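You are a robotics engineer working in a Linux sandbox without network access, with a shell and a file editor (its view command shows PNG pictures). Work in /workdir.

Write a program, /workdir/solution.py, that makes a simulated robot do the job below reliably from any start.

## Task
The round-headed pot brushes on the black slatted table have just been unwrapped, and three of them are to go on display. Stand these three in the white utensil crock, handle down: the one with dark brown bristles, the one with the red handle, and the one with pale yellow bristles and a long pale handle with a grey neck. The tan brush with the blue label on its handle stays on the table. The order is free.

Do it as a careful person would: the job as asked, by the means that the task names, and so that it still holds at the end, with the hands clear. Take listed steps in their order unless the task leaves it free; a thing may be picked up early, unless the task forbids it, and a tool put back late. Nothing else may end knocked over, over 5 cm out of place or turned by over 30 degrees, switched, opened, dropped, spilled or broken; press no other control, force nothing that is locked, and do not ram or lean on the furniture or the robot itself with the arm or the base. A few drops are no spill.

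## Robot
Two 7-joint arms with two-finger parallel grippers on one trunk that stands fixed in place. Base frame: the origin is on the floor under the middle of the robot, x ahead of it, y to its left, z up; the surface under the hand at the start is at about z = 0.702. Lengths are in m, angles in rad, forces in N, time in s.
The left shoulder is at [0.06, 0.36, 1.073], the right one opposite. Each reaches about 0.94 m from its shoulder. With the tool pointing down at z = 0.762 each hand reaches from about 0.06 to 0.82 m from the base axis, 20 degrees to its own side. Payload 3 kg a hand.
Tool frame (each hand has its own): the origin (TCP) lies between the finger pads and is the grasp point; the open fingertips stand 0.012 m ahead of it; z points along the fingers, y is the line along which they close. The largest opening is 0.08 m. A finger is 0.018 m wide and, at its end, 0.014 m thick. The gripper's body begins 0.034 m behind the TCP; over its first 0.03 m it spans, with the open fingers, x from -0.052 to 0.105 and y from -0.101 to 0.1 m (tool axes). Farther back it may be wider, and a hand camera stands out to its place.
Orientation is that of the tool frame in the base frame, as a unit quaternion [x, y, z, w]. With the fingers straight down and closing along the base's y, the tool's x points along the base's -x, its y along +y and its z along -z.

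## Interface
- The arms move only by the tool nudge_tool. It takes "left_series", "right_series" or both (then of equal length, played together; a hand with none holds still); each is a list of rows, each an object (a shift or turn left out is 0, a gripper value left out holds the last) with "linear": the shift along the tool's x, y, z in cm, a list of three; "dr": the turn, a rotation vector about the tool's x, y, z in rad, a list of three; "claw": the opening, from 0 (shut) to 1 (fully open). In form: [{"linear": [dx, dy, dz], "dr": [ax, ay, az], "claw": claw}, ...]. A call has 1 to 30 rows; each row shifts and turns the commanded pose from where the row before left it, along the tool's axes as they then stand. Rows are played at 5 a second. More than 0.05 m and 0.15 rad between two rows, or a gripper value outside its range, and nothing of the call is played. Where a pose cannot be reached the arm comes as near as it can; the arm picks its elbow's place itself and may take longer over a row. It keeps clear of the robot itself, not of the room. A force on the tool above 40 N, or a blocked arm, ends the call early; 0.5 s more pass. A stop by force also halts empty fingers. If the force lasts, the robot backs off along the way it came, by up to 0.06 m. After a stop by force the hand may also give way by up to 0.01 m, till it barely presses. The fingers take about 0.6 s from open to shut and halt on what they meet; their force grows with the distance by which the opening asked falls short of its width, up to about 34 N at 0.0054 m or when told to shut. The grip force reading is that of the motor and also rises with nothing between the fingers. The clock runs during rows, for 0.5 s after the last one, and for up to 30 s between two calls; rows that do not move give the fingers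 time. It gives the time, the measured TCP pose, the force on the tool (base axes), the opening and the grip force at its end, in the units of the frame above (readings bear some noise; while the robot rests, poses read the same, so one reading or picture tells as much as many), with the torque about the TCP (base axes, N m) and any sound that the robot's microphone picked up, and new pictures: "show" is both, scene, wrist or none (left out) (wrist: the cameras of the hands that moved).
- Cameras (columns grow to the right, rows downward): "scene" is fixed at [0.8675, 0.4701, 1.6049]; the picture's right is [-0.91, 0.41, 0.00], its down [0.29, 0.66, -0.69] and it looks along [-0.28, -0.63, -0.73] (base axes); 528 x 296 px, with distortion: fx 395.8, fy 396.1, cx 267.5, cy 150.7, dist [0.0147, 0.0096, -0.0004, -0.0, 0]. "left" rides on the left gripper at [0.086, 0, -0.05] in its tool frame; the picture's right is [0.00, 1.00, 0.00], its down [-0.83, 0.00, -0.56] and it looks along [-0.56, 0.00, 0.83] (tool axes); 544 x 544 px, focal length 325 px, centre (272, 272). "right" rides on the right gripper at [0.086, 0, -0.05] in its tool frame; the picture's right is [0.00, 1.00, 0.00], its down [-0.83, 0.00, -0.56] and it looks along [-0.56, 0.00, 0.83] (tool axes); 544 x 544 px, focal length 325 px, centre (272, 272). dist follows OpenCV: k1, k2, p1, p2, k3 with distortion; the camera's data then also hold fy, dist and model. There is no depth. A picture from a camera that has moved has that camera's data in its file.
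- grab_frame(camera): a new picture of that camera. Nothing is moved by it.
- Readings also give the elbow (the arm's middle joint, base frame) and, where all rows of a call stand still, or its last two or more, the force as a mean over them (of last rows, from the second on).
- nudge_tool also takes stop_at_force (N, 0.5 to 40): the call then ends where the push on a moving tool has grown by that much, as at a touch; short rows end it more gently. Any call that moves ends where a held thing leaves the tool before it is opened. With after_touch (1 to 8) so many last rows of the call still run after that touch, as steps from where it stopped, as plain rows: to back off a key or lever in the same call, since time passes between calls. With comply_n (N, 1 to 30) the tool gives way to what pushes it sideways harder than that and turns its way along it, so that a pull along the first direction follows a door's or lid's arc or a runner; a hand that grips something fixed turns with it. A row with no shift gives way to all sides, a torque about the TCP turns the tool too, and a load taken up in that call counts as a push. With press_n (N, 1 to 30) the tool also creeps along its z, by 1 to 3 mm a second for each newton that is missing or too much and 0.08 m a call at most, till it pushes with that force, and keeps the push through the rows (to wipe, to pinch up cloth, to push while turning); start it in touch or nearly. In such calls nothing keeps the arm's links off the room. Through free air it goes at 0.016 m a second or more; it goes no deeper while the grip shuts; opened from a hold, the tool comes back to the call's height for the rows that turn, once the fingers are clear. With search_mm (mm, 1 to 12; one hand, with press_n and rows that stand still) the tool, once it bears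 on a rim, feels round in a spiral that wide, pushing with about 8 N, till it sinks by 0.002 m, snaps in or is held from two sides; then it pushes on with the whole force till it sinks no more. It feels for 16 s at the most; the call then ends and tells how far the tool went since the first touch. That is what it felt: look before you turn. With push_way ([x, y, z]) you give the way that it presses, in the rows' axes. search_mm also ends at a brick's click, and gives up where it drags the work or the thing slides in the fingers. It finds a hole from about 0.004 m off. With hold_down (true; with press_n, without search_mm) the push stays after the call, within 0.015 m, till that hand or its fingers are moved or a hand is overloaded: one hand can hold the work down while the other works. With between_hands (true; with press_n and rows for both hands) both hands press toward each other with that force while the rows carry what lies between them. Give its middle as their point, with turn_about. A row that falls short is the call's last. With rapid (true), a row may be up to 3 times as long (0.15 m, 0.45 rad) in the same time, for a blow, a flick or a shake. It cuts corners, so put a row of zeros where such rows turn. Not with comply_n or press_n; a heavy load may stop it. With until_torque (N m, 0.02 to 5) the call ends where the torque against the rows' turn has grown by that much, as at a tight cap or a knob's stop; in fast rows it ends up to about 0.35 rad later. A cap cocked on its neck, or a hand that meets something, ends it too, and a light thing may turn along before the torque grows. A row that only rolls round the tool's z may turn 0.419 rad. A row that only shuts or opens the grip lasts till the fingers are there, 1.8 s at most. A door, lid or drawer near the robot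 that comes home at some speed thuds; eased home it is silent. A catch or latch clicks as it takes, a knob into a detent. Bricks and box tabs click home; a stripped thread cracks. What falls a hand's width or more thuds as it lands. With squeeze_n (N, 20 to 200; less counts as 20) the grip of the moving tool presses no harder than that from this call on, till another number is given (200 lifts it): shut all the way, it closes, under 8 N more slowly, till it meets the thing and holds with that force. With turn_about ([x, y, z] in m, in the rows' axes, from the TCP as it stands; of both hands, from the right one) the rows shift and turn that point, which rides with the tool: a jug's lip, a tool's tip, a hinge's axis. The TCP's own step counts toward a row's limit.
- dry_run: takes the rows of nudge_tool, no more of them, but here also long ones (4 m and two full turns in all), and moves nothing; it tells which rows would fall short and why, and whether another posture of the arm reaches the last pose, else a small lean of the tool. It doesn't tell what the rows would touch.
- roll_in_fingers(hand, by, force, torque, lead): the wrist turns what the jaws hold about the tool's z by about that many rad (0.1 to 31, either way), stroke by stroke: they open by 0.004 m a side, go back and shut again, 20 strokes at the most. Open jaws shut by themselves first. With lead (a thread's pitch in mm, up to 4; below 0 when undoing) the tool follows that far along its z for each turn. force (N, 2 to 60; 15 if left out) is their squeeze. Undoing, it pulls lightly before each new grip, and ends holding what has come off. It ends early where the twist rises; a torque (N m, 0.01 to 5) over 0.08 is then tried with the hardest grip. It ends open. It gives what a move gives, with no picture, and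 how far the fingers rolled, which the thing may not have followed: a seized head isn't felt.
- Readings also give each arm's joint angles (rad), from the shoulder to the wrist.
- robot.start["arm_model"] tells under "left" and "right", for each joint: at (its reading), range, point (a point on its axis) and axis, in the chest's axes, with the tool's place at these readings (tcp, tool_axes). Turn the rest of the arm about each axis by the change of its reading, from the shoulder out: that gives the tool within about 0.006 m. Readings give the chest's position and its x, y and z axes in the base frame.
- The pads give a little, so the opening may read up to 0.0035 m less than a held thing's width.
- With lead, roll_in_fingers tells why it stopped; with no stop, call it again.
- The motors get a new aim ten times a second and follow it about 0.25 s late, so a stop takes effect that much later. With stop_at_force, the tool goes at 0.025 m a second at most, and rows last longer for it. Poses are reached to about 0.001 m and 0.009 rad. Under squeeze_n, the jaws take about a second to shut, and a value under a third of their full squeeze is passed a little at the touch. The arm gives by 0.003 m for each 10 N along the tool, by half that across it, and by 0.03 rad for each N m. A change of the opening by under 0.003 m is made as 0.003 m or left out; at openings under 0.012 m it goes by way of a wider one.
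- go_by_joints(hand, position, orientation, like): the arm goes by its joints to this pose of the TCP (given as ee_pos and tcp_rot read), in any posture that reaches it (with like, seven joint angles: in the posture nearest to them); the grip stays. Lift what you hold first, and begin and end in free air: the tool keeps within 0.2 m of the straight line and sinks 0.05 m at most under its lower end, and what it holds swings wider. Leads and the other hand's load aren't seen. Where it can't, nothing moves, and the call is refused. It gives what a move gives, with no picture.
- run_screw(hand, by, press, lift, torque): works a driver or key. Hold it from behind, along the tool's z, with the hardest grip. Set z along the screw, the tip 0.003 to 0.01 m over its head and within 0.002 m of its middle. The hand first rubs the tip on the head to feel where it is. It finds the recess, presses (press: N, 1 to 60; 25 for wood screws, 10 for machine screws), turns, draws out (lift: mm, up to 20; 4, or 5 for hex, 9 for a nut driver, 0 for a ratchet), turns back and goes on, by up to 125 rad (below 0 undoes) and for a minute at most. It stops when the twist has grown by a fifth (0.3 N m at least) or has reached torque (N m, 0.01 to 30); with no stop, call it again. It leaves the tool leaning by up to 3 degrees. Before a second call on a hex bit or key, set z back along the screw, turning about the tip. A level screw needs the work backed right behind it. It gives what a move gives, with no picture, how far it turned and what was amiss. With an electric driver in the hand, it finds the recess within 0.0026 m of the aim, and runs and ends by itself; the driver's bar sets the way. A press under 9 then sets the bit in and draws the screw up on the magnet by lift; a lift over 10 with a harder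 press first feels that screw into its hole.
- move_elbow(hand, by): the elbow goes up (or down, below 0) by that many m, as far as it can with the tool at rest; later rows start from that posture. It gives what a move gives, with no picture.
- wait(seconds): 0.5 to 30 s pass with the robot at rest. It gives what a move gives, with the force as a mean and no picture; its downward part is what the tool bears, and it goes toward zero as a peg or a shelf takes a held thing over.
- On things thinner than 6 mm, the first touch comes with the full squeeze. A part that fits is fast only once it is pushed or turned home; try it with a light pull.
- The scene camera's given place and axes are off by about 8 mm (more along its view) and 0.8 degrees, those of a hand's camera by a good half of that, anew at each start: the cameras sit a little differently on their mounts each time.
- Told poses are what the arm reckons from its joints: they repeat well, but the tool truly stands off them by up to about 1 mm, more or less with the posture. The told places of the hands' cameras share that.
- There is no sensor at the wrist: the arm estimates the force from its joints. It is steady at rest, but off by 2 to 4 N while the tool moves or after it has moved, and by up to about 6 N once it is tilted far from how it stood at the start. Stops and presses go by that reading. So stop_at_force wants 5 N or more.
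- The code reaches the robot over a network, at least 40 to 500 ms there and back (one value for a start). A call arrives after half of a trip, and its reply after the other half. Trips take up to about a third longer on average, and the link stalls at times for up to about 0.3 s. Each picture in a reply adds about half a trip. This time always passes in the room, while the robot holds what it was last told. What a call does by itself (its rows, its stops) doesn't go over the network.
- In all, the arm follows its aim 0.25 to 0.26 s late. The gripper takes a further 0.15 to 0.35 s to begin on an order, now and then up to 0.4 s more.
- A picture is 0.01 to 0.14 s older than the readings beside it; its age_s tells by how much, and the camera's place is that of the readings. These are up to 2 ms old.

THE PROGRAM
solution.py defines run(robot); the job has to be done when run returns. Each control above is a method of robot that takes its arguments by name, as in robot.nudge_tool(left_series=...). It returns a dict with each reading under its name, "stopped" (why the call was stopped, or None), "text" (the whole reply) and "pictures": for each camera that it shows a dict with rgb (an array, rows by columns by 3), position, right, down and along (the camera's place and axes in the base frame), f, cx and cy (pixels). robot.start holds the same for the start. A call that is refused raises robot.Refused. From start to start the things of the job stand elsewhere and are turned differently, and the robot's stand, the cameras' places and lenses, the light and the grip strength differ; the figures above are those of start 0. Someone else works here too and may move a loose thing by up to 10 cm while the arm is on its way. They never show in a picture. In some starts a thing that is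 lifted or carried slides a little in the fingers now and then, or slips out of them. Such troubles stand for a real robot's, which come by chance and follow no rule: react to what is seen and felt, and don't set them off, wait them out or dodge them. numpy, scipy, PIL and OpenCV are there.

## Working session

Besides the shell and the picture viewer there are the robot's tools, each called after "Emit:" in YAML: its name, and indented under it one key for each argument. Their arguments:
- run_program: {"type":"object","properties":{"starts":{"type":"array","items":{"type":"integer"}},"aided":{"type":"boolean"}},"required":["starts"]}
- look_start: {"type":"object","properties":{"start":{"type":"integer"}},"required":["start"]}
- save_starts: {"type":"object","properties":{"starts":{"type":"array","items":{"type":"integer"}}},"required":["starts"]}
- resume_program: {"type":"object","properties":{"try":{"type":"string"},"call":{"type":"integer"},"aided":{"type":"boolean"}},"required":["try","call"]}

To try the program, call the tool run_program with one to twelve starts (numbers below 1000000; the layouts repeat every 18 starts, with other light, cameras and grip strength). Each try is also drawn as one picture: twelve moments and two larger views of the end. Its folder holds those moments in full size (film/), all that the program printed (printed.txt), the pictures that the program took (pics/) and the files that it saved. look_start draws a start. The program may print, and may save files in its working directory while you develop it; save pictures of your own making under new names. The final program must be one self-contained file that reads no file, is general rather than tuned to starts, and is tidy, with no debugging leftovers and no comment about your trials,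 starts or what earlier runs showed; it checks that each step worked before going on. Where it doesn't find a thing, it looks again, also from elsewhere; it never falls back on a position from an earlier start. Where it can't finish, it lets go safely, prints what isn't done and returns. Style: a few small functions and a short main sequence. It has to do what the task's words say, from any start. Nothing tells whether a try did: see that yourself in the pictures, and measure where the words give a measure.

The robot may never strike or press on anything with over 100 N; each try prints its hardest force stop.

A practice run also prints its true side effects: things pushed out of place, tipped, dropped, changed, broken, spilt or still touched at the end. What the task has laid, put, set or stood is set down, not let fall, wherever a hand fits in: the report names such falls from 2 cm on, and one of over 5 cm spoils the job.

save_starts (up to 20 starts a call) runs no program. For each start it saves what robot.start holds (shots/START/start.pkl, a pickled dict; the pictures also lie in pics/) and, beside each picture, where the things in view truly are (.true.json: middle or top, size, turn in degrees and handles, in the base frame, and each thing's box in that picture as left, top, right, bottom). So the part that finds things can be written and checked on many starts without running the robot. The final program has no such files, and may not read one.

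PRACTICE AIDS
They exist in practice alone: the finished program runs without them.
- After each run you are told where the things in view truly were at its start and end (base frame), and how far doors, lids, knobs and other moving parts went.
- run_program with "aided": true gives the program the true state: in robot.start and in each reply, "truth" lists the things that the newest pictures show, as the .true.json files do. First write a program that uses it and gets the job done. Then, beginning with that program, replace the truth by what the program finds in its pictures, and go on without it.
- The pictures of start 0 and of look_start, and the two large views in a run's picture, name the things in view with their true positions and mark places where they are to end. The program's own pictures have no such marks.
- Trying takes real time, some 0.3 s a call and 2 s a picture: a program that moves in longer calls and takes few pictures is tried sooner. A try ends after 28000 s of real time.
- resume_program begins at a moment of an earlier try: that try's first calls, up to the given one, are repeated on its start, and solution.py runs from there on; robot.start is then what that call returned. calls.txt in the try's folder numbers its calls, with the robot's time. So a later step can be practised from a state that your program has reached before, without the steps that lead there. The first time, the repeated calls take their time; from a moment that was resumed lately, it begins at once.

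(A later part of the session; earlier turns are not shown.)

```bash
cd /workdir && cat src/c_move.py src/d_job.py src/z_dev.py
```

```text
# ---------------------------------------------------------------- moving

class Rig:
    """The robot with its latest readings, what it holds and what it has seen."""

    def __init__(self, robot):
        self.robot, self.now = robot, robot.start
        pictures, model = robot.start["pictures"], robot.start["arm_model"]
        self.shoulder = {hand: np.add(robot.start["chest position"], model[hand]["point"][0]) for hand in SIDE}
        self.ranges = np.array(model["left"]["range"])
        self.rest = {hand: (self.shoulder[hand] + [0.27, side * 0.27, 0.08], frame(-X - side * Y, -UP))
                     for hand, side in SIDE.items()}
        self.mount = {hand: mount_error(pictures[hand], self.pose(hand), self.width(hand)) for hand in SIDE}
        self.overview = View(pictures["scene"])
        self.load = {}          # hand: (brush, its pose in the tool's frame)
        self.crock = None       # the middle of its rim
        self.lying = {}         # brush: its pose when last seen on the table
        self.offered = set()    # the brushes that have been brought over the crock
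        self.standing = {}      # brush: its pose from the middle of the crock's rim
        self.blocked = []       # the places that the tool was kept from reaching

    def pose(self, hand):
        return np.array(self.now[hand + "_ee_pos"]), Rotation.from_quat(self.now[hand + "_tcp_rot"]).as_matrix()

    def width(self, hand):
        return self.now[hand + "_grip_width"]

    def look(self, camera):
        picture = self.robot.grab_frame(camera=camera)["pictures"][camera]
        return View(picture, self.mount.get(camera, np.zeros(3)))

    def command(self, control, **arguments):
        """Call a control, and notice if a brush has left the fingers."""
        self.now = control(**arguments)
        for hand in [hand for hand in self.load if self.width(hand) < 0.008]:
            del self.load[hand]
            raise Setback("it slipped out of the fingers")

    def grip(self, hand, opening):
        if opening > 0:
            self.load.pop(hand, None)
        self.command(self.robot.nudge_tool, **{hand + "_series": [{"claw": min(opening / 0.08, 1.0)}] * 3})
        return self.width(hand)

    def advance(self, hand, goal, step=0.04, **stops):
        """Move the tool straight toward a pose; the distance that is left."""
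        place, axes = self.pose(hand)
        shift, twist = goal[0] - place, Rotation.from_matrix(axes.T @ goal[1]).as_rotvec()
        count = int(max(np.linalg.norm(shift) / step, np.linalg.norm(twist) / 0.12)) + 1
        rows = [{"linear": (100 * shift @ axes @ turn(twist * row / count) / count).tolist(),
                 "dr": (twist / count).tolist()} for row in range(count)]
        for first in range(0, count, 30):
            self.command(self.robot.nudge_tool, **{hand + "_series": rows[first:first + 30]}, **stops)
            if self.now["stopped"]:
                break
        return np.linalg.norm(goal[0] - self.pose(hand)[0])

    def glide(self, hand, goal, **options):
        if self.advance(hand, goal, **options) > 0.006:
            self.blocked.append(goal[0])
            raise Setback("the hand was held up")

    def travel(self, hand, goal):
        """Go to a pose, elbow up, by a way that passes over the crock and its brushes."""
        start, end = (aloft(self, pose, self.load.get(hand)) for pose in (self.pose(hand), goal))
        if start[0][2] > self.pose(hand)[0][2] + 0.02:
            self.advance(hand, start)
        angles = posture(self, hand, (end[0][None], end[1][None]))[-1][0]
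        try:
            self.command(self.robot.go_by_joints, hand=hand, position=end[0].tolist(),
                         orientation=Rotation.from_matrix(end[1]).as_quat().tolist(), like=angles.tolist())
        except self.robot.Refused:
            self.glide(hand, end)
        if np.linalg.norm(goal[0] - self.pose(hand)[0]) > 0.004:
            self.glide(hand, goal)

    def parked(self, hand):
        return np.linalg.norm(self.pose(hand)[0] - self.rest[hand][0]) < 0.02

    def park(self, hand):
        if not self.parked(hand):
            self.travel(hand, self.rest[hand])

    def withdraw(self, hand):
        """Open the fingers wide enough to let go, draw them back and park the hand."""
        if not self.parked(hand):
            self.grip(hand, max(self.width(hand), 0.045))
            self.advance(hand, shifted(self.pose(hand), -0.1 * UP))
            self.park(hand)


# ---------------------------------------------------------------- planning

def brush_balls(brush):
    return np.vstack([np.column_stack([HEAD_RING * circle(8), np.full(8, HEAD_TUBE)]),
                      np.linspace([-0.04, 0, 0, 0.009], [0.009 - brush.tip, 0, 0, 0.009], 12)])


def hand_balls(load):
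    return np.vstack([FINGERS, PALM] + ([placed(brush_balls(load[0]), load[1])] if load else []))


def lowest(balls):
    return (balls[..., 2] - balls[..., 3]).min(axis=-1)


def obstacles(rig):
    """The crock's upper half and the upper part of each brush in it, as sets of balls."""
    if rig.crock is None:
        return []
    wall = np.vstack([(CROCK_RADIUS - 0.004) * circle(24) - depth * UP for depth in (0.004, 0.04, 0.08)])
    brushes = [placed(brush_balls(brush), pose) for brush, pose in rig.standing.items()]
    sets = [np.column_stack([wall, np.full(len(wall), 0.004)])] + [balls[balls[:, 2] > -0.055] for balls in brushes]
    return [balls + [*rig.crock, 0] for balls in sets]


def aloft(rig, tool, load, way=UP):
    """The tool's pose moved this way until it and its load are higher than all that is in the crock."""
    inside = [brush for brush in rig.offered if not load or brush != load[0]]
    top = max([CROCK_RIM] + [CROCK_FLOOR + brush.tip + HEAD_RING + HEAD_TUBE for brush in inside])
    rise = np.maximum(top + 0.04 - lowest(placed(hand_balls(load), tool)), 0)
    return tool[0] + rise[..., None] * way / way[..., 2:], tool[1]


def shortfall(values, enough, least):
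    """A cost that is 0 from `enough` up and 1 at `least`, and rises steeply below that."""
    return (np.maximum(enough - values, 0) / (enough - least)) ** 3


def joint_angles(rig, hand, tools, elbow, hinge, fore):
    """The seven angles of an arm, from its elbow's place and axis and its forearm's axis."""
    upper, axis = unit(elbow + UPPER_SKEW * np.cross(hinge, elbow)), tools[1][..., 2]
    lift = unit(np.cross(UP, upper))
    lift *= np.sign(np.sum(lift * hinge, axis=-1, keepdims=True))
    axes = np.stack(np.broadcast_arrays(Y, UP, lift, upper, hinge, fore, unit(np.cross(fore, axis)), axis, tools[1][..., 1]), -2)
    before, about, after = axes[..., :-2, :], axes[..., 1:-1, :], axes[..., 2:, :]
    angles = np.arctan2(np.sum(np.cross(before, after) * about, axis=-1), np.sum(before * after, axis=-1))
    angles[..., ::2] *= -SIDE[hand]
    least = rig.ranges.mean(axis=1) - np.pi
    return least + (angles - least) % (2 * np.pi)


def posture(rig, hand, tools):
    """For each pose the cost of reaching it, and the wrist, the elbow and the joint angles that do so best."""
    swing, axis = np.linspace(-0.9, 0.9, 7)[:, None, None], tools[1][..., 2]
    fore = heel = tools[0] - HAND_LENGTH * axis - rig.shoulder[hand]
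    for _ in range(4):
        wrist = heel - WRIST_OFFSET * across(fore, axis)
        line, span = unit(wrist), np.linalg.norm(wrist, axis=-1, keepdims=True)
        raised = np.cos(swing) * across(UP, line) + np.sin(swing) * unit(np.cross(line, UP))
        foot = np.clip((UPPER_ARM ** 2 - FOREARM ** 2 + span ** 2) / (2 * span), -UPPER_ARM, UPPER_ARM)
        elbow, hinge = foot * line + np.sqrt(UPPER_ARM ** 2 - foot ** 2) * raised, np.cross(raised, line)
        fore = unit(wrist - elbow + FORE_SKEW * np.cross(hinge, wrist - elbow))
    angles = joint_angles(rig, hand, tools, elbow, hinge, fore)
    room = np.minimum(angles - rig.ranges[:, 0], rig.ranges[:, 1] - angles)
    costs = (shortfall(UPPER_ARM + FOREARM - span[..., 0], 0.05, 0.012) + shortfall(room, 0.45, 0.06).sum(axis=-1)
             + shortfall(np.linalg.norm(wrist[..., :2], axis=-1), 0.25, 0.13) + shortfall(angles[..., 5], 0.55, 0.2)
             + 0.7 * swing[..., 0] ** 2)
    best = costs.argmin(axis=0), np.arange(costs.shape[1])
    return costs[best], rig.shoulder[hand] + wrist[best], rig.shoulder[hand] + elbow[best], angles[best]


def strain(rig, hand, tools, load=None):
    """The cost of each pose: for lack of reach, and for nearness to the table, the crock and its brushes."""
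    cost, wrist, elbow, _ = posture(rig, hand, tools)
    cost += shortfall(lowest(placed(PALM, tools)) - TABLE, 0.04, 0.012)
    arm = np.linspace(wrist, elbow, 6, axis=1)
    balls = np.hstack([placed(hand_balls(load), tools), np.dstack([arm, np.full(arm.shape[:2], 0.07)])])
    for others in obstacles(rig):
        gaps = (cdist(balls[..., :3].reshape(-1, 3), others[:, :3]) - others[:, 3]).min(axis=1)
        cost += shortfall((gaps.reshape(len(balls), -1) - balls[..., 3]).min(axis=1), 0.035, 0.0)
    for place in rig.blocked:
        cost += 3 * np.exp(-np.sum((tools[0] - place) ** 2, axis=1) / 0.015 ** 2)
    return cost


def exposure(rig, places):
    """The cost of holding a brush over each place: least over the middle of a bare patch of table."""
    around = np.vstack([radius * circle(12) for radius in (0.04, 0.09, 0.14, 0.19)])
    return 1 - rig.overview.read("black", (places * [1, 1, 0])[:, None] + around + TABLE * UP).mean(axis=1)


def cheapest(poses, costs):
    """The hand and the pose with the least cost; costs is a dict by hand."""
    hand = min(costs, key=lambda hand: costs[hand].min())
    best = costs[hand].argmin()
    return hand, (poses[0][best], poses[1][best])


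# ---------------------------------------------------------------- the job

def viewpoints(rig, place, height, load=None):
    """Poses all round a place from which a hand's camera looks at it past the hand's load; a cost for their lean."""
    heading, lean, aside = grid(np.arange(16) * np.pi / 8, [0, 0.15, 0.3, 0.45], [-0.14, 0.14] if load else [0]).T
    turns = frame(-level(heading), -UP) @ turn(-lean[:, None] * Y)
    sight = turns @ [0.42, 0, -1]
    places = place - 0.065 * turns[:, :, 0] + aside[:, None] * turns[:, :, 1]
    return aloft(rig, (places + sight * (height - places[:, 2:]) / sight[:, 2:], turns), load, sight), 2 * lean ** 2


def look_down_at(rig, place):
    """A view from above by the hand that holds a brush, or else by the one that gets there best."""
    load = next(iter(rig.load.values()), None)
    tools, liking = viewpoints(rig, place, 1.12, load)
    liking += 0.1 * tools[1][:, 0, 0] + (2 * exposure(rig, tools[0]) if load else 0)
    hand, tool = cheapest(tools, {hand: strain(rig, hand, tools, load) + liking for hand in rig.load or SIDE})
    rig.park(OTHER[hand])
    rig.travel(hand, tool)
    return rig.look(hand)


def guesses(rig, spot, last):
    """Where to look for a thing: where it last was, where the scene camera shows it, then all over."""
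    if last is not None:
        yield last
    yield spot(rig.look("scene"))
    yield from grid([0.45, 0.75], [-0.15, 0.15, -0.45, 0.45], [TABLE])


def find_crock(rig):
    """Look for the crock with a hand's camera until it is seen well; the view."""
    for place in guesses(rig, lambda view: spot_crock(view)[1], rig.crock):
        view = look_down_at(rig, place)
        quality, place = spot_crock(view)
        if quality > 0.38:
            rig.crock = place
            return view
    raise Setback("the crock was not found")


def find_brush(rig, brush):
    """Look for a brush on the table with a hand's camera until it is seen well."""
    last = by_the_handle(brush, rig.lying[brush])[0] if brush in rig.lying else None
    for place in guesses(rig, lambda view: by_the_handle(brush, spot_brush(brush, view)[1])[0], last):
        quality, pose = spot_brush(brush, look_down_at(rig, place))
        if quality > 0.58:
            rig.lying[brush] = pose
            return
    raise Setback("it was not found on the table")


def survey(rig):
    """Find the crock and see which brushes stand in it, if need be from several sides."""
    view, standing = find_crock(rig), {}
    expected = [brush for brush in rig.offered if all(brush != held for held, _ in rig.load.values())]
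    for aside in (0.12, -0.12, None):
        for brush in [brush for brush in expected if brush not in standing]:
            quality, (place, axes) = spot_standing(brush, view, rig.crock)
            if quality > 0.4:
                standing[brush] = place - rig.crock, axes
        if len(standing) == len(expected) or aside is None:
            break
        view = look_down_at(rig, rig.crock + aside * Y)
    rig.standing = standing


def plan_grasp(rig, brush, hands):
    """The hand and the pose that take the lying brush by its handle, with the camera at the handle's end."""
    place, axes = rig.lying[brush]
    slide, lean, roll = grid([-0.005, 0, 0.012, 0.024, 0.036], np.radians(range(0, 17, 4)), np.radians(range(-20, 21, 5))).T
    turns = frame(-axes[:, 0], -UP) @ turn(roll[:, None] * X) @ turn(-lean[:, None] * Y)
    tools = shifted((place - (brush.grip + slide[:, None]) * axes[:, 0], turns), -0.002 * UP)
    above = aloft(rig, tools, (brush, compose(invert((tools[0][0], turns[0])), (place, axes))), -turns[:, :, 2])
    over_crock = aloft(rig, (rig.crock + 0.08 * circle(8), frame(np.tile(-X, (8, 1)), -UP)), (brush, head_grip("left")))
    liking = ((slide / 0.035) ** 2 + (lean / 0.25) ** 2 + (roll / 0.2) ** 2
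              + shortfall(lowest(placed(FINGERS, tools)) - TABLE, 0.002, -0.003))
    return cheapest(tools, {hand: strain(rig, hand, tools) + strain(rig, hand, above) + liking
                            + posture(rig, OTHER[hand], over_crock)[0].mean() for hand in hands})


def look_across(rig, hand, brush):
    """Two views of the lying brush, one from each side of its handle."""
    place, axes = by_the_handle(brush, rig.lying[brush])
    tools, costs = viewpoints(rig, place, 0.96)
    asides = [aside * unit(np.cross(UP, axes[:, 0])) for aside in (-0.06, 0.06)]
    costs += sum(strain(rig, hand, (tools[0] + aside, tools[1])) for aside in asides) + 0.5 * tools[1][:, :, 0] @ axes[:, 0]
    _, (middle, heading) = cheapest(tools, {hand: costs})
    views = []
    for aside in asides:
        rig.travel(hand, (middle + aside, heading))
        views.append(rig.look(hand))
    return views


def confirm(rig, brush, views, spread):
    """Fit the lying brush to these views; it must show well in each of them."""
    rig.lying[brush] = fit_brush(brush, views, rig.lying[brush], spread, brush.grip)
    if min(match(brush_score, brush, [view], rig.lying[brush]) for view in views) < 0.45:
        raise Setback("it is no longer where it was")


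def pick_up(rig, brush):
    """Find the brush, take it by the handle and lift it; the hand that holds it."""
    find_brush(rig, brush)
    hand, _ = plan_grasp(rig, brush, SIDE)
    rig.park(OTHER[hand])
    rig.grip(hand, 0.036)
    views = look_across(rig, hand, brush)
    confirm(rig, brush, views, [0.008, 0.005, 0.008, 0.2, 0.06, 0.04])
    _, grasp = plan_grasp(rig, brush, [hand])
    rig.travel(hand, aloft(rig, grasp, None, -grasp[1][:, 2]))
    rig.glide(hand, shifted(grasp, -0.05 * UP))
    confirm(rig, brush, views + [rig.look(hand)], [0.002, 0.003, 0.002, 0.05, 0.015, 0.015])
    _, grasp = plan_grasp(rig, brush, [hand])
    rig.glide(hand, grasp, stop_at_force=8)
    if not 0.011 < rig.grip(hand, 0) < 0.025:
        rig.blocked.append(grasp[0])
        raise Setback("the fingers did not close on the handle")
    rig.load[hand] = brush, compose(invert(rig.pose(hand)), rig.lying[brush])
    rig.glide(hand, shifted(grasp, -0.08 * UP), step=0.015)
    rig.advance(hand, aloft(rig, grasp, rig.load[hand], -grasp[1][:, 2]))
    return hand


def head_grip(hand):
    """A brush's pose in the frame of the tool that holds its head by the faces."""
    return HEAD_GRIP * UP, frame(-UP, -SIDE[hand] * Y)


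def plan_offer(rig, giver, peeks):
    """The pose in which the giver holds the head up toward the other hand, over bare table."""
    taker, (brush, held) = OTHER[giver], rig.load[giver]
    ahead, aside, swerve = grid(np.arange(0.4, 0.76, 0.05), np.arange(-0.5, 0.51, 0.05), [-0.5, 0, 0.5]).T
    heads = np.column_stack([ahead, aside, 0 * ahead + TABLE]), frame(level(SIDE[taker] * np.pi / 2 + swerve) + UP, UP)
    offers = aloft(rig, compose(heads, invert(held)), (brush, held))
    takes = compose(compose(offers, held), invert(head_grip(taker)))
    costs = (strain(rig, giver, offers) + strain(rig, giver, shifted(offers, -0.1 * UP)) + strain(rig, taker, takes)
             + sum(strain(rig, taker, shifted(takes, peek)) for peek in peeks) / len(peeks)
             + 3 * exposure(rig, offers[0]) + 0.3 * swerve ** 2)
    return cheapest(offers, {giver: costs})[1]


def hand_over(rig, giver):
    """Pass the brush to the other hand, which takes its head by the faces; that hand."""
    taker, (brush, held) = OTHER[giver], rig.load[giver]
    taken, peeks = head_grip(taker), ([0.11, 0, -0.11], [-0.03, 0, -0.1])
    rig.withdraw(taker)
    rig.travel(giver, plan_offer(rig, giver, peeks))
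    rig.grip(taker, 0.08)
    pose, views = compose(rig.pose(giver), held), []
    for peek in peeks:
        (rig.glide if views else rig.travel)(taker, shifted(compose(pose, invert(taken)), peek))
        views.append(rig.look(taker))
    pose = fit_brush(brush, views, pose, [0.01, 0.003, 0.004, 0.2, 0.1, 0.03], brush.grip)
    if min(match(head_score, brush, view, pose) for view in views) < 0.3:
        raise Setback("its head is not seen in the hand")
    rig.load[giver] = brush, compose(invert(rig.pose(giver)), pose)
    rig.glide(taker, shifted(compose(pose, invert(taken)), -0.05 * UP))
    rig.glide(taker, compose(pose, invert(taken)), stop_at_force=8)
    if not 0.025 < rig.grip(taker, 0) < 0.04:
        raise Setback("the fingers did not close on the head")
    rig.load[taker] = brush, taken
    rig.withdraw(giver)
    return taker


def plan_entry(rig, hand):
    """The pose, from the crock's rim, in which the held brush stands on the bottom, clear of the others."""
    brush, held = load = rig.load[hand]
    way, roll = grid(np.arange(36) * np.pi / 18, np.arange(12) * np.pi / 6).T
    feet = (CROCK_FLOOR - CROCK_RIM) * UP + brush.foot * level(way)
    axes = unit(brush.mouth * level(way) - feet)
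    poses = feet + brush.tip * axes, frame(axes, level(way + roll))
    tools = compose((rig.crock + poses[0], poses[1]), invert(held))
    costs = sum(strain(rig, hand, (tools[0] + rise * axes, tools[1]), load) for rise in (0, 0.04, 0.08))
    costs += strain(rig, hand, aloft(rig, tools, load, axes)) + 0.05 * tools[1][:, 0, 0] + 0.4 * np.sin(roll) ** 2
    costs += sum(3 * (level(way) @ across(place, UP) + 0.5) ** 2 for place, _ in rig.standing.values())
    return cheapest(poses, {hand: costs})[1]


def check_aim(rig, hand):
    """See anew how the brush hangs in the fingers and where the crock is."""
    (brush, held), view = rig.load[hand], rig.look(hand)
    pose = fit_brush(brush, [view], compose(rig.pose(hand), held), [0.005, 0.004, 0.001, 0.01, 0.02, 0.08], -HEAD_GRIP)
    rig.load[hand] = brush, compose(invert(rig.pose(hand)), pose)
    quality, place = spot_crock(view, rig.crock)
    if quality < 0.28 or np.linalg.norm(place - rig.crock) > 0.012:
        survey(rig)
        raise Setback("the crock is no longer where it was")
    rig.crock = place


def lower_into_crock(rig, hand):
    """Bring the handle's tip into the crock's mouth and down to its bottom."""
    def tool_at(rise):
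        return compose((rig.crock + place + rise * axes[:, 0], axes), invert(rig.load[hand][1]))

    place, axes = plan_entry(rig, hand)
    rig.offered.add(rig.load[hand][0])
    rig.travel(hand, aloft(rig, tool_at(0), rig.load[hand], axes[:, 0]))
    for rise in (0.135, 0.025):
        check_aim(rig, hand)
        if rig.advance(hand, tool_at(rise), stop_at_force=8) > 0.006:
            break
    else:
        rig.advance(hand, tool_at(-0.01), step=0.003, stop_at_force=5)
    if (rig.pose(hand)[0] - tool_at(0)[0]) @ axes[:, 0] > 0.016:
        rig.blocked.append(tool_at(0)[0])
        raise Setback("the handle did not reach the bottom")
    return hand


def let_go(rig, hand):
    """Open the fingers a little and lift them off the standing brush."""
    rig.grip(hand, rig.width(hand) + 0.013)
    rig.advance(hand, (rig.pose(hand)[0] + 0.12 * UP, rig.pose(hand)[1]))


def persist(step, rig, hand):
    """Do a step with the held brush, and try it again after a setback while the hand still has it."""
    for _ in range(4):
        try:
            return step(rig, hand)
        except Setback:
            if hand not in rig.load:
                raise
    return step(rig, hand)


def put_down(rig, hand):
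    """Lower the held brush to the table near where it lay, until it touches."""
    brush, held = load = rig.load[hand]
    place, axes = by_the_handle(brush, rig.lying[brush])
    swerve, roll = grid(np.arange(-6, 6) * np.pi / 6, np.arange(4) * np.pi / 2).T
    turns = turn(swerve[:, None] * UP) @ frame(axes[:, 0] * [1, 1, 0] + 0.2 * UP, UP) @ turn(roll[:, None] * X)
    tools = compose(shifted((place + 0.02 * UP, turns), brush.grip * X), invert(held))
    _, goal = cheapest(tools, {hand: strain(rig, hand, tools, load) + np.abs(swerve)})
    rig.travel(hand, aloft(rig, goal, load))
    rig.advance(hand, (goal[0] - 0.04 * UP, goal[1]), stop_at_force=6)


def clear_hands(rig):
    """Let go of whatever is held, gently, and take both hands away."""
    for hand in sorted(SIDE, key=lambda hand: hand in rig.load):
        with suppress(Setback):
            if hand in rig.load:
                put_down(rig, hand)
        with suppress(Setback):
            rig.withdraw(hand)


def run(robot):
    rig, tried = Rig(robot), []
    for tries_left in range(14, -1, -1):
        try:
            survey(rig)
            missing = [brush for brush in BRUSHES if brush not in rig.standing]
            if not missing or not tries_left:
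                break
            tried.append(min(missing, key=lambda brush: tried.count(brush) // 4))
            hand = persist(hand_over, rig, pick_up(rig, tried[-1]))
            let_go(rig, persist(lower_into_crock, rig, hand))
        except Setback as setback:
            print(f"Setback{' with the ' + tried[-1].name + ' brush' if tried else ''}: {setback}.")
            clear_hands(rig)
    clear_hands(rig)
    missing = [brush.name for brush in BRUSHES if brush not in rig.standing]
    print(f"Not done: no {' and no '.join(missing)} brush stands in the crock." if missing
          else "All three brushes stand in the crock.")


# ================================================================ development harness
import pickle, time, traceback
np.set_printoptions(precision=3, suppress=True, linewidth=250)
_LOG = open("log.txt", "w"); _PICS = []; _FITS = []; _T = {}
_KEY = {"dark brown": "coir pot", "pale yellow": "nylon pot", "red-handled": "red-h"}
def _note(*a): print(*a, file=_LOG, flush=True)
def _truth(key):
    return next((t for n, t in _T.items() if n.startswith(key)), None)
def _err(brush, pose):
    t = _truth(_KEY[brush.name])
    if not t: return ""
    return "ERR %s" % np.round(1000 * pose[1].T @ (pose[0] - (t["size"][0] / 2 - 0.04) * pose[1][:, 0] - t["centre"])).astype(int)
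class _Proxy:
    def __init__(s, r): s.r = r; s.start = r.start; s.Refused = r.Refused; s.n = 0
    def __getattr__(s, name):
        def call(**kw):
            s.n += 1
            try: out = getattr(s.r, name)(**kw)
            except s.Refused as e:
                _note(s.n, name, "REFUSED", kw.get("position"), e); raise
            for t in out.get("truth") or []: _T[t["name"]] = t
            if name == "grab_frame":
                p = out["pictures"][kw["camera"]]; _PICS.append(dict(p, cam=kw["camera"], call=s.n, truth=out.get("truth"), rgb=cv2.imencode(".png", p["rgb"])[1]))
                _note(s.n, "pic", len(_PICS) - 1, kw["camera"])
            else:
                h = kw.get("hand") or ("left" if "left_series" in kw else "right")
                _note(s.n, name[:5], h[0], "t%.0f" % out["clock"], np.array(out[h + "_ee_pos"]), "w", out[h + "_grip_width"], "F", out[h + "_wrist_force"],
                      "q", np.round(out[h + "_joint angles"], 2), ("dlike %.2f" % np.abs(np.subtract(kw["like"], out[h + "_joint angles"])).max()) if "like" in kw else "", "STOP " + out["stopped"][:90] if out["stopped"] else "",
                      "SOUND " + out["text"][out["text"].find("sound"):][:80] if "sound" in out["text"] else "")
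            return out
        return call
def _wrap(name, after):
    f = globals()[name]
    def g(*a, **k):
        _wrap.depth += 1
        try: r = f(*a, **k)
        finally: _wrap.depth -= 1
        if not _wrap.depth: after(r, *a, **k)
        return r
    globals()[name] = g
_wrap.depth = 0
_vinit = View.__init__
def _vi(self, picture, *a):
    _vinit(self, picture, *a); self.n = len(_PICS) - 1
    if _PICS and "eye" not in _PICS[-1]: _PICS[-1]["eye"] = self.eye
View.__init__ = _vi
def _cerr(p):
    t = _truth("utensil"); return "ERR %s" % np.round((p - t["centre"])[:2] * 1000) if t else ""
def _b(tag, brush, views, pose, q):
    _FITS.append((tag, brush.name, [v.n for v in views], pose)); _note("   ", tag, brush.name, "q", np.round(q, 2), pose[0], pose[1][:, 0], pose[1][:, 2], _err(brush, pose))
def _c(r, v, *a):
    _FITS.append(("crock", "", [v.n], r[1])); _note("    crock q %.2f" % r[0], r[1], _cerr(r[1]))
_wrap("spot_brush", lambda r, b, v: _b("spot", b, [v], r[1], r[0]))
_wrap("spot_standing", lambda r, b, v, c: _b("standing", b, [v], r[1], r[0]))
_wrap("fit_brush", lambda r, b, vs, *a: _b("fit", b, vs, r, [[match(s, b, v, r) for s in (head_score, handle_score)] for v in vs][-1] + [match(brush_score, b, [v], r) for v in vs]))
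_wrap("spot_crock", _c)
_wrap("cheapest", lambda r, poses, costs: _note("    plan", r[0], r[1][0], "z", r[1][1][:, 2], "x", r[1][1][:, 0], {h: round(float(c.min()), 2) for h, c in costs.items()}))
def _stage(name):
    f = globals()[name]
    def g(*a, **k):
        _note("==", name, *[x.name if isinstance(x, Brush) else x for x in a[1:]])
        try: return f(*a, **k)
        except Setback as e:
            _note("!! SETBACK in", name, e); raise
    globals()[name] = g
for _n in ("survey", "pick_up", "hand_over", "lower_into_crock", "put_down", "clear_hands"): _stage(_n)
_run = run
def run(robot):
    try: _run(_Proxy(robot))
    except Exception: print(traceback.format_exc()[-900:]); _note(traceback.format_exc())
    finally: pickle.dump((_PICS, _FITS), open("log.pkl", "wb"))
```

```bash
cd /workdir && cat tmp/lib.py tmp/ed.py tmp/sb.sh; ls runs | tail -30; grep -n "==\|!!" runs/009_start205/log.txt | head -80
```

```text
import sys,pickle,time;sys.path.insert(0,'/workdir/tmp')
import gt
exec(open('/workdir/src/a_head.py').read()+open('/workdir/src/b_see.py').read())
np.set_printoptions(precision=3,suppress=True,linewidth=200)
def px(v,P):
    l=(np.asarray(P)-v.eye)@v.axes;return l[...,:2]/np.maximum(l[...,2:],1e-3)*v.focal+v.centre
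def poly(im,v,P,c,closed=False): cv2.polylines(im,[np.clip(px(v,P)*8,-1e5,1e5).astype(np.int32)],closed,c,1,cv2.LINE_AA,3)
def draw(im,v,b,pose,c=(0,255,0)):
    p,R=pose;ray=unit(p-v.eye);o=across(circle(40)@v.axes.T,ray);o=unit(o-(HEAD_TUBE+HEAD_RING*np.sqrt(np.abs(1-(o@R[:,2])**2)))[:,None]*ray/np.linalg.norm(p-v.eye))
    poly(im,v,p+HEAD_RING*across(o,R[:,2])+HEAD_TUBE*o,c,True)
    m=p-np.linspace(b.neck,b.end,8)[:,None]*R[:,0];s=unit(np.cross(R[:,0],m-v.eye))*np.linspace(*b.radii,8)[:,None]
    poly(im,v,np.vstack([m+s,(m-s)[::-1]]),c,True)
def drawc(im,v,p,c=(255,0,255)):
    poly(im,v,p+CROCK_RADIUS*circle(40),c,True);poly(im,v,p+CROCK_RADIUS*circle(40)-.16*UP,c,True)
def sheet(ims,n,path='/workdir/tmp/m.png',k=1):
    o=[]
    for im in ims:
        t=np.zeros((544,544,3),np.uint8);t[:im.shape[0],:im.shape[1]]=im if im.ndim==3 else np.dstack([im]*3);o.append(t)
    while len(o)%n:o.append(o[0]*0)
    m=np.vstack([np.hstack(o[i:i+n]) for i in range(0,len(o),n)])
    cv2.imwrite(path,cv2.resize(m,None,fx=k,fy=k,interpolation=cv2.INTER_AREA)[...,::-1])

def loadrun(d):
    import glob
    d=glob.glob(f'/workdir/runs/*{d}')[-1] if '/' not in d else d
    P,F=pickle.load(open(d+'/log.pkl','rb'))
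    for p in P: p['rgb']=cv2.imdecode(p['rgb'],1);p['position']=p.get('eye',p['position'])
    return P,F
BY={b.name:b for b in BRUSHES}

KEY={"dark brown":"coir pot","pale yellow":"nylon pot","red-handled":"red-h"}
def cerr(b,pose,p):
    t=next((t for t in p['truth'] or [] if t['name'].startswith(KEY[b.name])),None)
    return None if t is None else 1000*pose[1].T@(pose[0]-(t['size'][0]/2-.04)*pose[1][:,0]-t['centre'])
def sub(path, old, new):
    s=open(path).read(); assert s.count(old)==1,(path,old[:60],s.count(old)); open(path,'w').write(s.replace(old,new))
def between(path, a, b, new):
    s=open(path).read(); i=s.index(a); j=s.index(b,i) if b else len(s); open(path,'w').write(s[:i]+new+s[j:])
A,B,C,D,Z=['/workdir/src/'+f for f in ('a_head.py','b_see.py','c_move.py','d_job.py','z_dev.py')]
#!/bin/bash
# setbacks with context: sb.sh run lines
sed -E 's/ q \[[-0-9. ]{30,}\]//; s/  +/ /g; s/stopped in //; s/the force on the tool changed by as much as was asked.*/FORCE/; s/the held thing left the tool.*/LEFT/' /workdir/runs/*$1/log.txt | awk '!(/SETBACK/ && p){print} {p=/SETBACK/}' | grep -B${2:-3} SETBACK | cut -c1-170
002_start0
003_start0
004_start108
004_start126
004_start144
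004_start18
004_start36
004_start54
004_start72
004_start90
005_start180
005_start181
005_start182
006_start180
007_start198
007_start199
007_start200
007_start202
007_start203
007_start213
009_start199
009_start201
009_start202
009_start203
009_start205
009_start207
009_start212
009_start231
1:== survey
9:== pick_up dark brown
33:!! SETBACK in pick_up it slipped out of the fingers
34:== clear_hands
39:== survey
44:== pick_up dark brown
64:!! SETBACK in pick_up the hand was held up
65:== clear_hands
70:== survey
75:== pick_up dark brown
95:!! SETBACK in pick_up the hand was held up
96:== clear_hands
101:== survey
106:== pick_up dark brown
128:!! SETBACK in pick_up it slipped out of the fingers
129:== clear_hands
134:== survey
139:== pick_up pale yellow
164:== hand_over left
179:== lower_into_crock right
193:== survey
200:== pick_up red-handled
222:!! SETBACK in pick_up the hand was held up
223:== clear_hands
228:== survey
234:== pick_up red-handled
254:!! SETBACK in pick_up the hand was held up
255:== clear_hands
260:== survey
266:== pick_up red-handled
289:== hand_over left
304:== lower_into_crock right
318:== survey
326:== pick_up dark brown
348:!! SETBACK in pick_up it slipped out of the fingers
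349:== clear_hands
354:== survey
361:== pick_up dark brown
384:== hand_over left
399:== lower_into_crock right
410:!! SETBACK in lower_into_crock the handle did not reach the bottom
411:== lower_into_crock right
423:!! SETBACK in lower_into_crock the handle did not reach the bottom
424:== lower_into_crock right
436:!! SETBACK in lower_into_crock the handle did not reach the bottom
437:== lower_into_crock right
450:!! SETBACK in lower_into_crock the handle did not reach the bottom
451:== lower_into_crock right
463:!! SETBACK in lower_into_crock the handle did not reach the bottom
464:== clear_hands
465:== put_down right
474:== survey
491:== pick_up dark brown
515:== hand_over left
531:== lower_into_crock right
542:!! SETBACK in lower_into_crock the handle did not reach the bottom
543:== lower_into_crock right
555:!! SETBACK in lower_into_crock the handle did not reach the bottom
556:== lower_into_crock right
571:== survey
581:== clear_hands
```

```bash
cd /workdir && sed -n 1,140p runs/009_start205/log.txt | cut -c1-210
```

```text
== survey
1 pic 0 scene
    crock q 0.55 [ 0.362 -0.276  0.862] ERR [-5. 16.]
    plan left [ 0.319 -0.276  1.12 ] z [ 0.  0. -1.] x [-1.  0.  0.] {'left': -0.1, 'right': -0.02}
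2 go_by r t4 [ 0.329 -0.63   1.153] w 0.0799 F [1.1, -1.0, -0.3] q [-0.77 -0.56 -0.01  2.41 -0.01  1.29  0.  ] dlike 0.01  
3 go_by l t7 [ 0.319 -0.277  1.12 ] w 0.0799 F [1.9, -0.2, -0.9] q [ 1.17  0.43  0.02  1.35 -0.01  1.36  1.19] dlike 0.02  
4 pic 1 left
    crock q 0.57 [ 0.366 -0.294  0.862] ERR [-1. -2.]
== pick_up dark brown
5 pic 2 scene
    spot dark brown q 0.82 [0.804 0.141 0.72 ] [0.91  0.406 0.088] [-0.167  0.162  0.973] ERR [  4  59 -18]
    plan left [0.63  0.111 1.12 ] z [ 0.  0. -1.] x [-1.  0.  0.] {'left': -0.1, 'right': -0.05}
6 go_by l t12 [0.63  0.112 1.12 ] w 0.0799 F [0.6, -0.1, -0.4] q [ 0.42  0.2  -0.01  1.68  0.    1.26  0.41] dlike 0.01  
7 pic 3 left
    spot dark brown q 0.82 [0.82  0.079 0.756] [0.942 0.242 0.232] [-0.2   -0.148  0.968] ERR [-3 -3  0]
    plan left [0.749 0.06  0.74 ] z [ 0.225  0.058 -0.973] x [-0.942 -0.242 -0.232] {'left': 0.38, 'right': 1.43}
8 nudge l t14 [0.63  0.111 1.12 ] w 0.036 F [0.4, 0.3, -0.8] q [ 0.42  0.2  -0.01  1.68  0.    1.26  0.41]   
    plan left [0.69  0.036 0.96 ] z [ 0.138  0.057 -0.989] x [-0.914 -0.378 -0.149] {'left': -0.45}
9 go_by l t16 [ 0.705 -0.022  0.96 ] w 0.036 F [0.2, 0.1, -0.1] q [ 0.56  0.7  -0.01  1.36 -0.14  1.01  1.02] dlike 0.01  
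10 pic 4 left
11 go_by l t18 [0.675 0.093 0.96 ] w 0.036 F [0.3, 0.5, -0.8] q [ 0.46  0.43 -0.03  1.79 -0.13  0.82  0.91] dlike 0.03  
12 pic 5 left
    fit dark brown q [0.87 0.97 0.92 0.92] [0.822 0.081 0.758] [0.929 0.255 0.268] [-0.238 -0.142  0.961] ERR [ 0 -2 -1]
    plan left [0.751 0.062 0.739] z [ 0.258  0.071 -0.963] x [-0.929 -0.255 -0.268] {'left': 0.38}
13 go_by l t20 [0.705 0.049 0.914] w 0.036 F [-0.2, 0.3, -1.5] q [ 0.48  0.6  -0.01  1.68 -0.28  0.68  0.95] dlike 0.01  
14 nudge l t22 [0.739 0.058 0.789] w 0.036 F [-0.3, 1.2, -2.2] q [ 0.46  0.9  -0.04  1.51 -0.29  0.54  0.95]   
15 pic 6 left
    fit dark brown q [0.57 0.98 0.92 0.91 0.77] [0.822 0.082 0.755] [0.932 0.254 0.259] [-0.233 -0.129  0.964] ERR [ 0 -2 -3]
    plan left [0.752 0.063 0.738] z [ 0.25   0.068 -0.966] x [-0.932 -0.254 -0.259] {'left': 0.38}
16 nudge l t26 [0.752 0.062 0.737] w 0.036 F [0.9, 0.5, -0.7] q [ 0.45  1.04 -0.04  1.4  -0.28  0.51  0.93]   
17 nudge l t28 [0.752 0.062 0.739] w 0.0192 F [1.1, 0.1, 2.0] q [ 0.44  1.04 -0.03  1.4  -0.28  0.51  0.92]   
18 nudge l t29 [0.737 0.058 0.797] w 0.0 F [0.2, 0.7, -0.6] q [ 0.46  0.88 -0.03  1.52 -0.28  0.56  0.93]  STOP stopped in row 5 (left hand): the held thing left the tool; the commanded pose is now the  
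!! SETBACK in pick_up it slipped out of the fingers
== clear_hands
19 nudge l t31 [0.737 0.058 0.796] w 0.0446 F [0.9, 1.0, -0.8] q [ 0.46  0.88 -0.03  1.52 -0.27  0.56  0.93]   
20 nudge l t32 [0.712 0.051 0.893] w 0.0446 F [0.9, 1.8, -0.9] q [ 0.48  0.64 -0.02  1.66 -0.26  0.66  0.93]   
21 nudge l t33 [0.711 0.051 0.914] w 0.0446 F [0.2, 0.3, -2.4] q [ 0.48  0.61 -0.02  1.66 -0.26  0.7   0.92]   
22 go_by l t36 [0.33  0.63  1.154] w 0.0446 F [0.6, 1.0, -1.6] q [-0.77 -0.56 -0.01  2.41 -0.    1.3   0.  ] dlike 0.02  
== survey
    plan left [ 0.323 -0.294  1.12 ] z [ 0.  0. -1.] x [-1.  0.  0.] {'left': -0.1, 'right': -0.02}
23 go_by l t40 [ 0.323 -0.294  1.119] w 0.0446 F [1.2, 1.3, -1.0] q [ 1.16  0.51  0.04  1.23 -0.02  1.41  1.2 ] dlike 0.04  
24 pic 7 left
    crock q 0.53 [ 0.366 -0.294  0.862] ERR [-1. -2.]
== pick_up dark brown
    plan left [0.656 0.063 1.12 ] z [ 0.  0. -1.] x [-1.  0.  0.] {'left': -0.1, 'right': -0.08}
25 go_by l t44 [0.655 0.061 1.12 ] w 0.0446 F [0.4, 0.4, -1.2] q [ 0.48  0.35 -0.02  1.47  0.    1.32  0.46] dlike 0.02  
26 pic 8 left
    spot dark brown q 0.84 [0.804 0.072 0.75 ] [0.979 0.073 0.192] [-0.193  0.013  0.981] ERR [ 0 -4  2]
    plan left [0.73  0.066 0.737] z [ 0.191  0.014 -0.981] x [-0.979 -0.073 -0.192] {'left': 0.38, 'right': 1.42}
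27 nudge l t47 [0.656 0.063 1.12 ] w 0.0355 F [0.3, 0.1, -0.7] q [ 0.48  0.35 -0.02  1.47  0.    1.32  0.46]   
    plan left [0.701 0.066 0.96 ] z [ 0.  0. -1.] x [-1.  0.  0.] {'left': -0.49}
28 go_by l t48 [0.706 0.006 0.961] w 0.0355 F [-0.7, 0.1, -1.2] q [ 0.5   0.7   0.    1.32 -0.    1.12  0.5 ] dlike 0.00  
29 pic 9 left
30 go_by l t50 [0.697 0.126 0.96 ] w 0.0355 F [-0.2, -0.3, -1.4] q [ 0.37  0.5  -0.02  1.65  0.02  0.99  0.34] dlike 0.02  
31 pic 10 left
    fit dark brown q [0.82 0.81 0.87 0.82] [0.803 0.073 0.751] [0.954 0.069 0.291] [-0.279 -0.147  0.949] ERR [-1 -3 -1]
    plan left [0.731 0.067 0.731] z [ 0.291  0.021 -0.957] x [-0.954 -0.069 -0.291] {'left': 0.45}
32 go_by l t52 [0.675 0.063 0.915] w 0.0355 F [-0.2, 0.8, -0.6] q [ 0.47  0.49 -0.01  1.88 -0.29  0.53  0.77] dlike 0.01  
33 nudge l t54 [0.717 0.066 0.779] w 0.0355 F [-0.2, 0.8, 0.0] q [ 0.46  0.85 -0.04  1.66 -0.3   0.39  0.77]   
34 pic 11 left
    fit dark brown q [0.51 0.99 0.86 0.82 0.75] [0.803 0.073 0.751] [0.954 0.064 0.292] [-0.28  -0.147  0.949] ERR [-1 -2 -2]
    plan left [0.731 0.068 0.731] z [ 0.291  0.019 -0.957] x [-0.954 -0.064 -0.292] {'left': 0.45}
35 nudge l t57 [0.73  0.067 0.738] w 0.0355 F [-1.0, 1.6, -0.2] q [ 0.44  0.97 -0.04  1.56 -0.29  0.35  0.76]  STOP stopped in row 2 (left hand): the force on the tool changed by as much as was asked; the c 
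!! SETBACK in pick_up the hand was held up
== clear_hands
36 nudge l t59 [0.73  0.068 0.737] w 0.0444 F [-0.1, 1.8, 2.1] q [ 0.44  0.97 -0.04  1.57 -0.29  0.35  0.76]   
37 nudge l t60 [0.7   0.066 0.832] w 0.0446 F [-0.5, 0.2, -0.8] q [ 0.47  0.7  -0.04  1.78 -0.29  0.42  0.76]   
38 nudge l t62 [0.7   0.066 0.915] w 0.0446 F [-0.9, 0.8, -0.6] q [ 0.45  0.54 -0.01  1.8  -0.26  0.56  0.72]   
39 go_by l t65 [0.329 0.63  1.153] w 0.0446 F [0.2, -0.3, -0.1] q [-0.77 -0.56 -0.02  2.41 -0.    1.3  -0.  ] dlike 0.02  
== survey
    plan left [ 0.323 -0.294  1.12 ] z [ 0.  0. -1.] x [-1.  0.  0.] {'left': -0.1, 'right': -0.02}
40 go_by l t69 [ 0.322 -0.294  1.12 ] w 0.0446 F [1.3, 1.6, -1.3] q [ 1.16  0.51  0.05  1.23 -0.02  1.41  1.2 ] dlike 0.05  
41 pic 12 left
    crock q 0.55 [ 0.366 -0.294  0.862] ERR [-1. -2.]
== pick_up dark brown
    plan left [0.632 0.068 1.12 ] z [ 0.  0. -1.] x [-1.  0.  0.] {'left': -0.1, 'right': -0.09}
42 go_by l t72 [0.633 0.069 1.119] w 0.0446 F [0.6, 0.7, -0.9] q [ 0.47  0.27 -0.    1.59  0.    1.29  0.47] dlike 0.01  
43 pic 13 left
    spot dark brown q 0.84 [0.791 0.067 0.746] [0.982 0.051 0.18 ] [-0.179 -0.017  0.984] ERR [-2 -4  2]
    plan left [0.705 0.063 0.733] z [ 0.18   0.009 -0.984] x [-0.982 -0.051 -0.18 ] {'left': 0.65, 'right': 1.55}
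44 nudge l t74 [0.632 0.068 1.12 ] w 0.0355 F [0.7, 0.7, -0.5] q [ 0.48  0.27 -0.    1.59  0.    1.29  0.47]   
    plan left [0.687 0.063 0.96 ] z [ 0.  0. -1.] x [-1.  0.  0.] {'left': -0.49}
45 go_by l t76 [0.69  0.003 0.96 ] w 0.0355 F [0.5, -0.1, -2.0] q [ 0.51  0.66  0.01  1.4  -0.01  1.09  0.52] dlike 0.01  
46 pic 14 left
47 go_by l t78 [0.684 0.124 0.961] w 0.0355 F [0.8, 1.3, -0.8] q [ 0.37  0.47 -0.02  1.7   0.01  0.97  0.35] dlike 0.02  
48 pic 15 left
    fit dark brown q [0.87 0.78 0.85 0.82] [0.791 0.068 0.745] [0.967 0.047 0.25 ] [-0.247 -0.051  0.968] ERR [-2 -3 -2]
    plan left [0.706 0.064 0.726] z [ 0.25   0.012 -0.968] x [-0.967 -0.047 -0.25 ] {'left': 0.73}
49 go_by l t80 [0.657 0.061 0.915] w 0.0355 F [0.8, -0.2, -0.5] q [ 0.51  0.46 -0.03  1.92 -0.22  0.56  0.71] dlike 0.03  
50 nudge l t81 [0.694 0.064 0.775] w 0.0355 F [0.3, 1.0, -0.1] q [ 0.46  0.82 -0.03  1.73 -0.26  0.38  0.72]   
51 pic 16 left
    fit dark brown q [0.57 0.91 0.83 0.81 0.74] [0.791 0.069 0.745] [0.968 0.05  0.245] [-0.24  -0.087  0.967] ERR [-2 -2 -2]
    plan left [0.706 0.065 0.726] z [ 0.245  0.013 -0.97 ] x [-0.968 -0.05  -0.245] {'left': 0.73}
52 nudge l t84 [0.704 0.064 0.735] w 0.0355 F [0.1, 0.4, -0.5] q [ 0.46  0.93 -0.04  1.64 -0.25  0.35  0.72]  STOP stopped in row 2 (left hand): the force on the tool changed by as much as was asked; the c 
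!! SETBACK in pick_up the hand was held up
== clear_hands
53 nudge l t86 [0.704 0.065 0.735] w 0.0446 F [0.1, 0.2, 0.6] q [ 0.46  0.92 -0.03  1.64 -0.25  0.36  0.72]   
54 nudge l t87 [0.678 0.064 0.831] w 0.0446 F [0.4, 1.0, -2.2] q [ 0.48  0.66 -0.03  1.83 -0.24  0.44  0.72]   
55 nudge l t89 [0.679 0.064 0.914] w 0.0446 F [0.5, 0.9, -1.0] q [ 0.46  0.51 -0.    1.84 -0.22  0.59  0.68]   
56 go_by l t92 [0.33  0.63  1.153] w 0.0446 F [1.0, 0.2, -1.4] q [-0.77 -0.56 -0.01  2.41 -0.01  1.29  0.01] dlike 0.01  
== survey
    plan left [ 0.323 -0.294  1.12 ] z [ 0.  0. -1.] x [-1.  0.  0.] {'left': -0.1, 'right': -0.02}
57 go_by l t96 [ 0.323 -0.294  1.12 ] w 0.0446 F [0.5, 0.3, -0.7] q [ 1.17  0.5   0.03  1.24 -0.02  1.4   1.19] dlike 0.03  
58 pic 17 left
    crock q 0.56 [ 0.367 -0.294  0.862] ERR [-0. -2.]
== pick_up dark brown
    plan left [0.618 0.065 1.12 ] z [ 0.  0. -1.] x [-1.  0.  0.] {'left': -0.1, 'right': -0.1}
59 go_by l t100 [0.618 0.065 1.12 ] w 0.0446 F [0.7, 1.1, -0.7] q [ 0.48  0.23  0.    1.64 -0.    1.27  0.49] dlike 0.00  
60 pic 18 left
    spot dark brown q 0.83 [0.792 0.068 0.746] [0.983 0.07  0.167] [-0.164 -0.047  0.985] ERR [-1 -4  2]
    plan left [0.683 0.06  0.729] z [ 0.167  0.012 -0.986] x [-0.983 -0.07  -0.167] {'left': 1.71, 'right': 2.62}
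61 nudge l t103 [0.618 0.066 1.121] w 0.0355 F [1.0, 1.3, -0.6] q [ 0.48  0.23  0.    1.64 -0.    1.27  0.49]   
    plan left [0.688 0.063 0.96 ] z [ 0.  0. -1.] x [-1.  0.  0.] {'left': -0.49}
62 go_by l t104 [0.693 0.003 0.961] w 0.0355 F [0.2, -0.3, -0.5] q [ 0.5   0.66  0.02  1.39 -0.01  1.09  0.52] dlike 0.02  
63 pic 19 left
64 go_by l t106 [0.684 0.123 0.96 ] w 0.0355 F [0.2, 0.2, -1.4] q [ 0.37  0.47 -0.01  1.71  0.01  0.96  0.36] dlike 0.01  
65 pic 20 left
    fit dark brown q [0.84 0.81 0.85 0.82] [0.792 0.069 0.745] [0.968 0.062 0.242] [-0.235 -0.097  0.967] ERR [-2 -3 -1]
    plan left [0.684 0.062 0.72 ] z [ 0.241  0.015 -0.97 ] x [-0.968 -0.062 -0.242] {'left': 1.82}
66 go_by l t108 [0.635 0.059 0.915] w 0.0355 F [-0.9, 1.5, -0.9] q [ 0.5   0.41 -0.    1.99 -0.25  0.54  0.76] dlike 0.01  
67 nudge l t110 [0.671 0.061 0.769] w 0.0355 F [0.4, 0.3, 0.1] q [ 0.49  0.78 -0.04  1.8  -0.27  0.36  0.76]   
68 pic 21 left
    fit dark brown q [0.75 0.81 0.84 0.81 0.78] [0.792 0.069 0.745] [0.967 0.059 0.246] [-0.239 -0.115  0.964] ERR [-2 -2 -2]
    plan left [0.684 0.063 0.72 ] z [ 0.246  0.015 -0.969] x [-0.967 -0.059 -0.246] {'left': 1.85}
69 nudge l t113 [0.684 0.063 0.72 ] w 0.0355 F [1.0, 1.4, -1.8] q [ 0.49  0.92 -0.05  1.7  -0.27  0.32  0.77]   
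70 nudge l t115 [0.684 0.064 0.72 ] w 0.0192 F [0.9, 1.6, -1.8] q [ 0.49  0.92 -0.05  1.7  -0.27  0.32  0.77]   
71 nudge l t117 [0.664 0.062 0.797] w 0.0 F [0.4, 0.0, -1.2] q [ 0.51  0.71 -0.05  1.86 -0.26  0.37  0.78]  STOP stopped in row 6 (left hand): the held thing left the tool; the commanded pose is now the  
!! SETBACK in pick_up it slipped out of the fingers
== clear_hands
72 nudge l t119 [0.664 0.062 0.797] w 0.0451 F [0.4, -0.1, -1.3] q [ 0.51  0.71 -0.05  1.86 -0.26  0.37  0.77]   
73 nudge l t120 [0.639 0.06  0.894] w 0.0451 F [-0.6, 0.3, -1.5] q [ 0.52  0.46 -0.03  1.98 -0.25  0.5   0.76]   
74 nudge l t121 [0.639 0.06  0.914] w 0.0451 F [-0.5, 0.1, -1.5] q [ 0.51  0.42 -0.02  1.98 -0.24  0.54  0.75]   
75 go_by l t124 [0.33  0.63  1.153] w 0.0451 F [1.2, 1.8, -1.7] q [-0.77 -0.56 -0.01  2.41 -0.01  1.3   0.01] dlike 0.02  
== survey
    plan left [ 0.323 -0.294  1.12 ] z [ 0.  0. -1.] x [-1.  0.  0.] {'left': -0.1, 'right': -0.02}
76 go_by l t128 [ 0.323 -0.294  1.12 ] w 0.0451 F [0.2, 0.6, -0.3] q [ 1.15  0.5   0.06  1.24 -0.03  1.4   1.2 ] dlike 0.06  
77 pic 22 left
    crock q 0.56 [ 0.366 -0.294  0.862] ERR [-1. -2.]
== pick_up pale yellow
78 pic 23 scene
```

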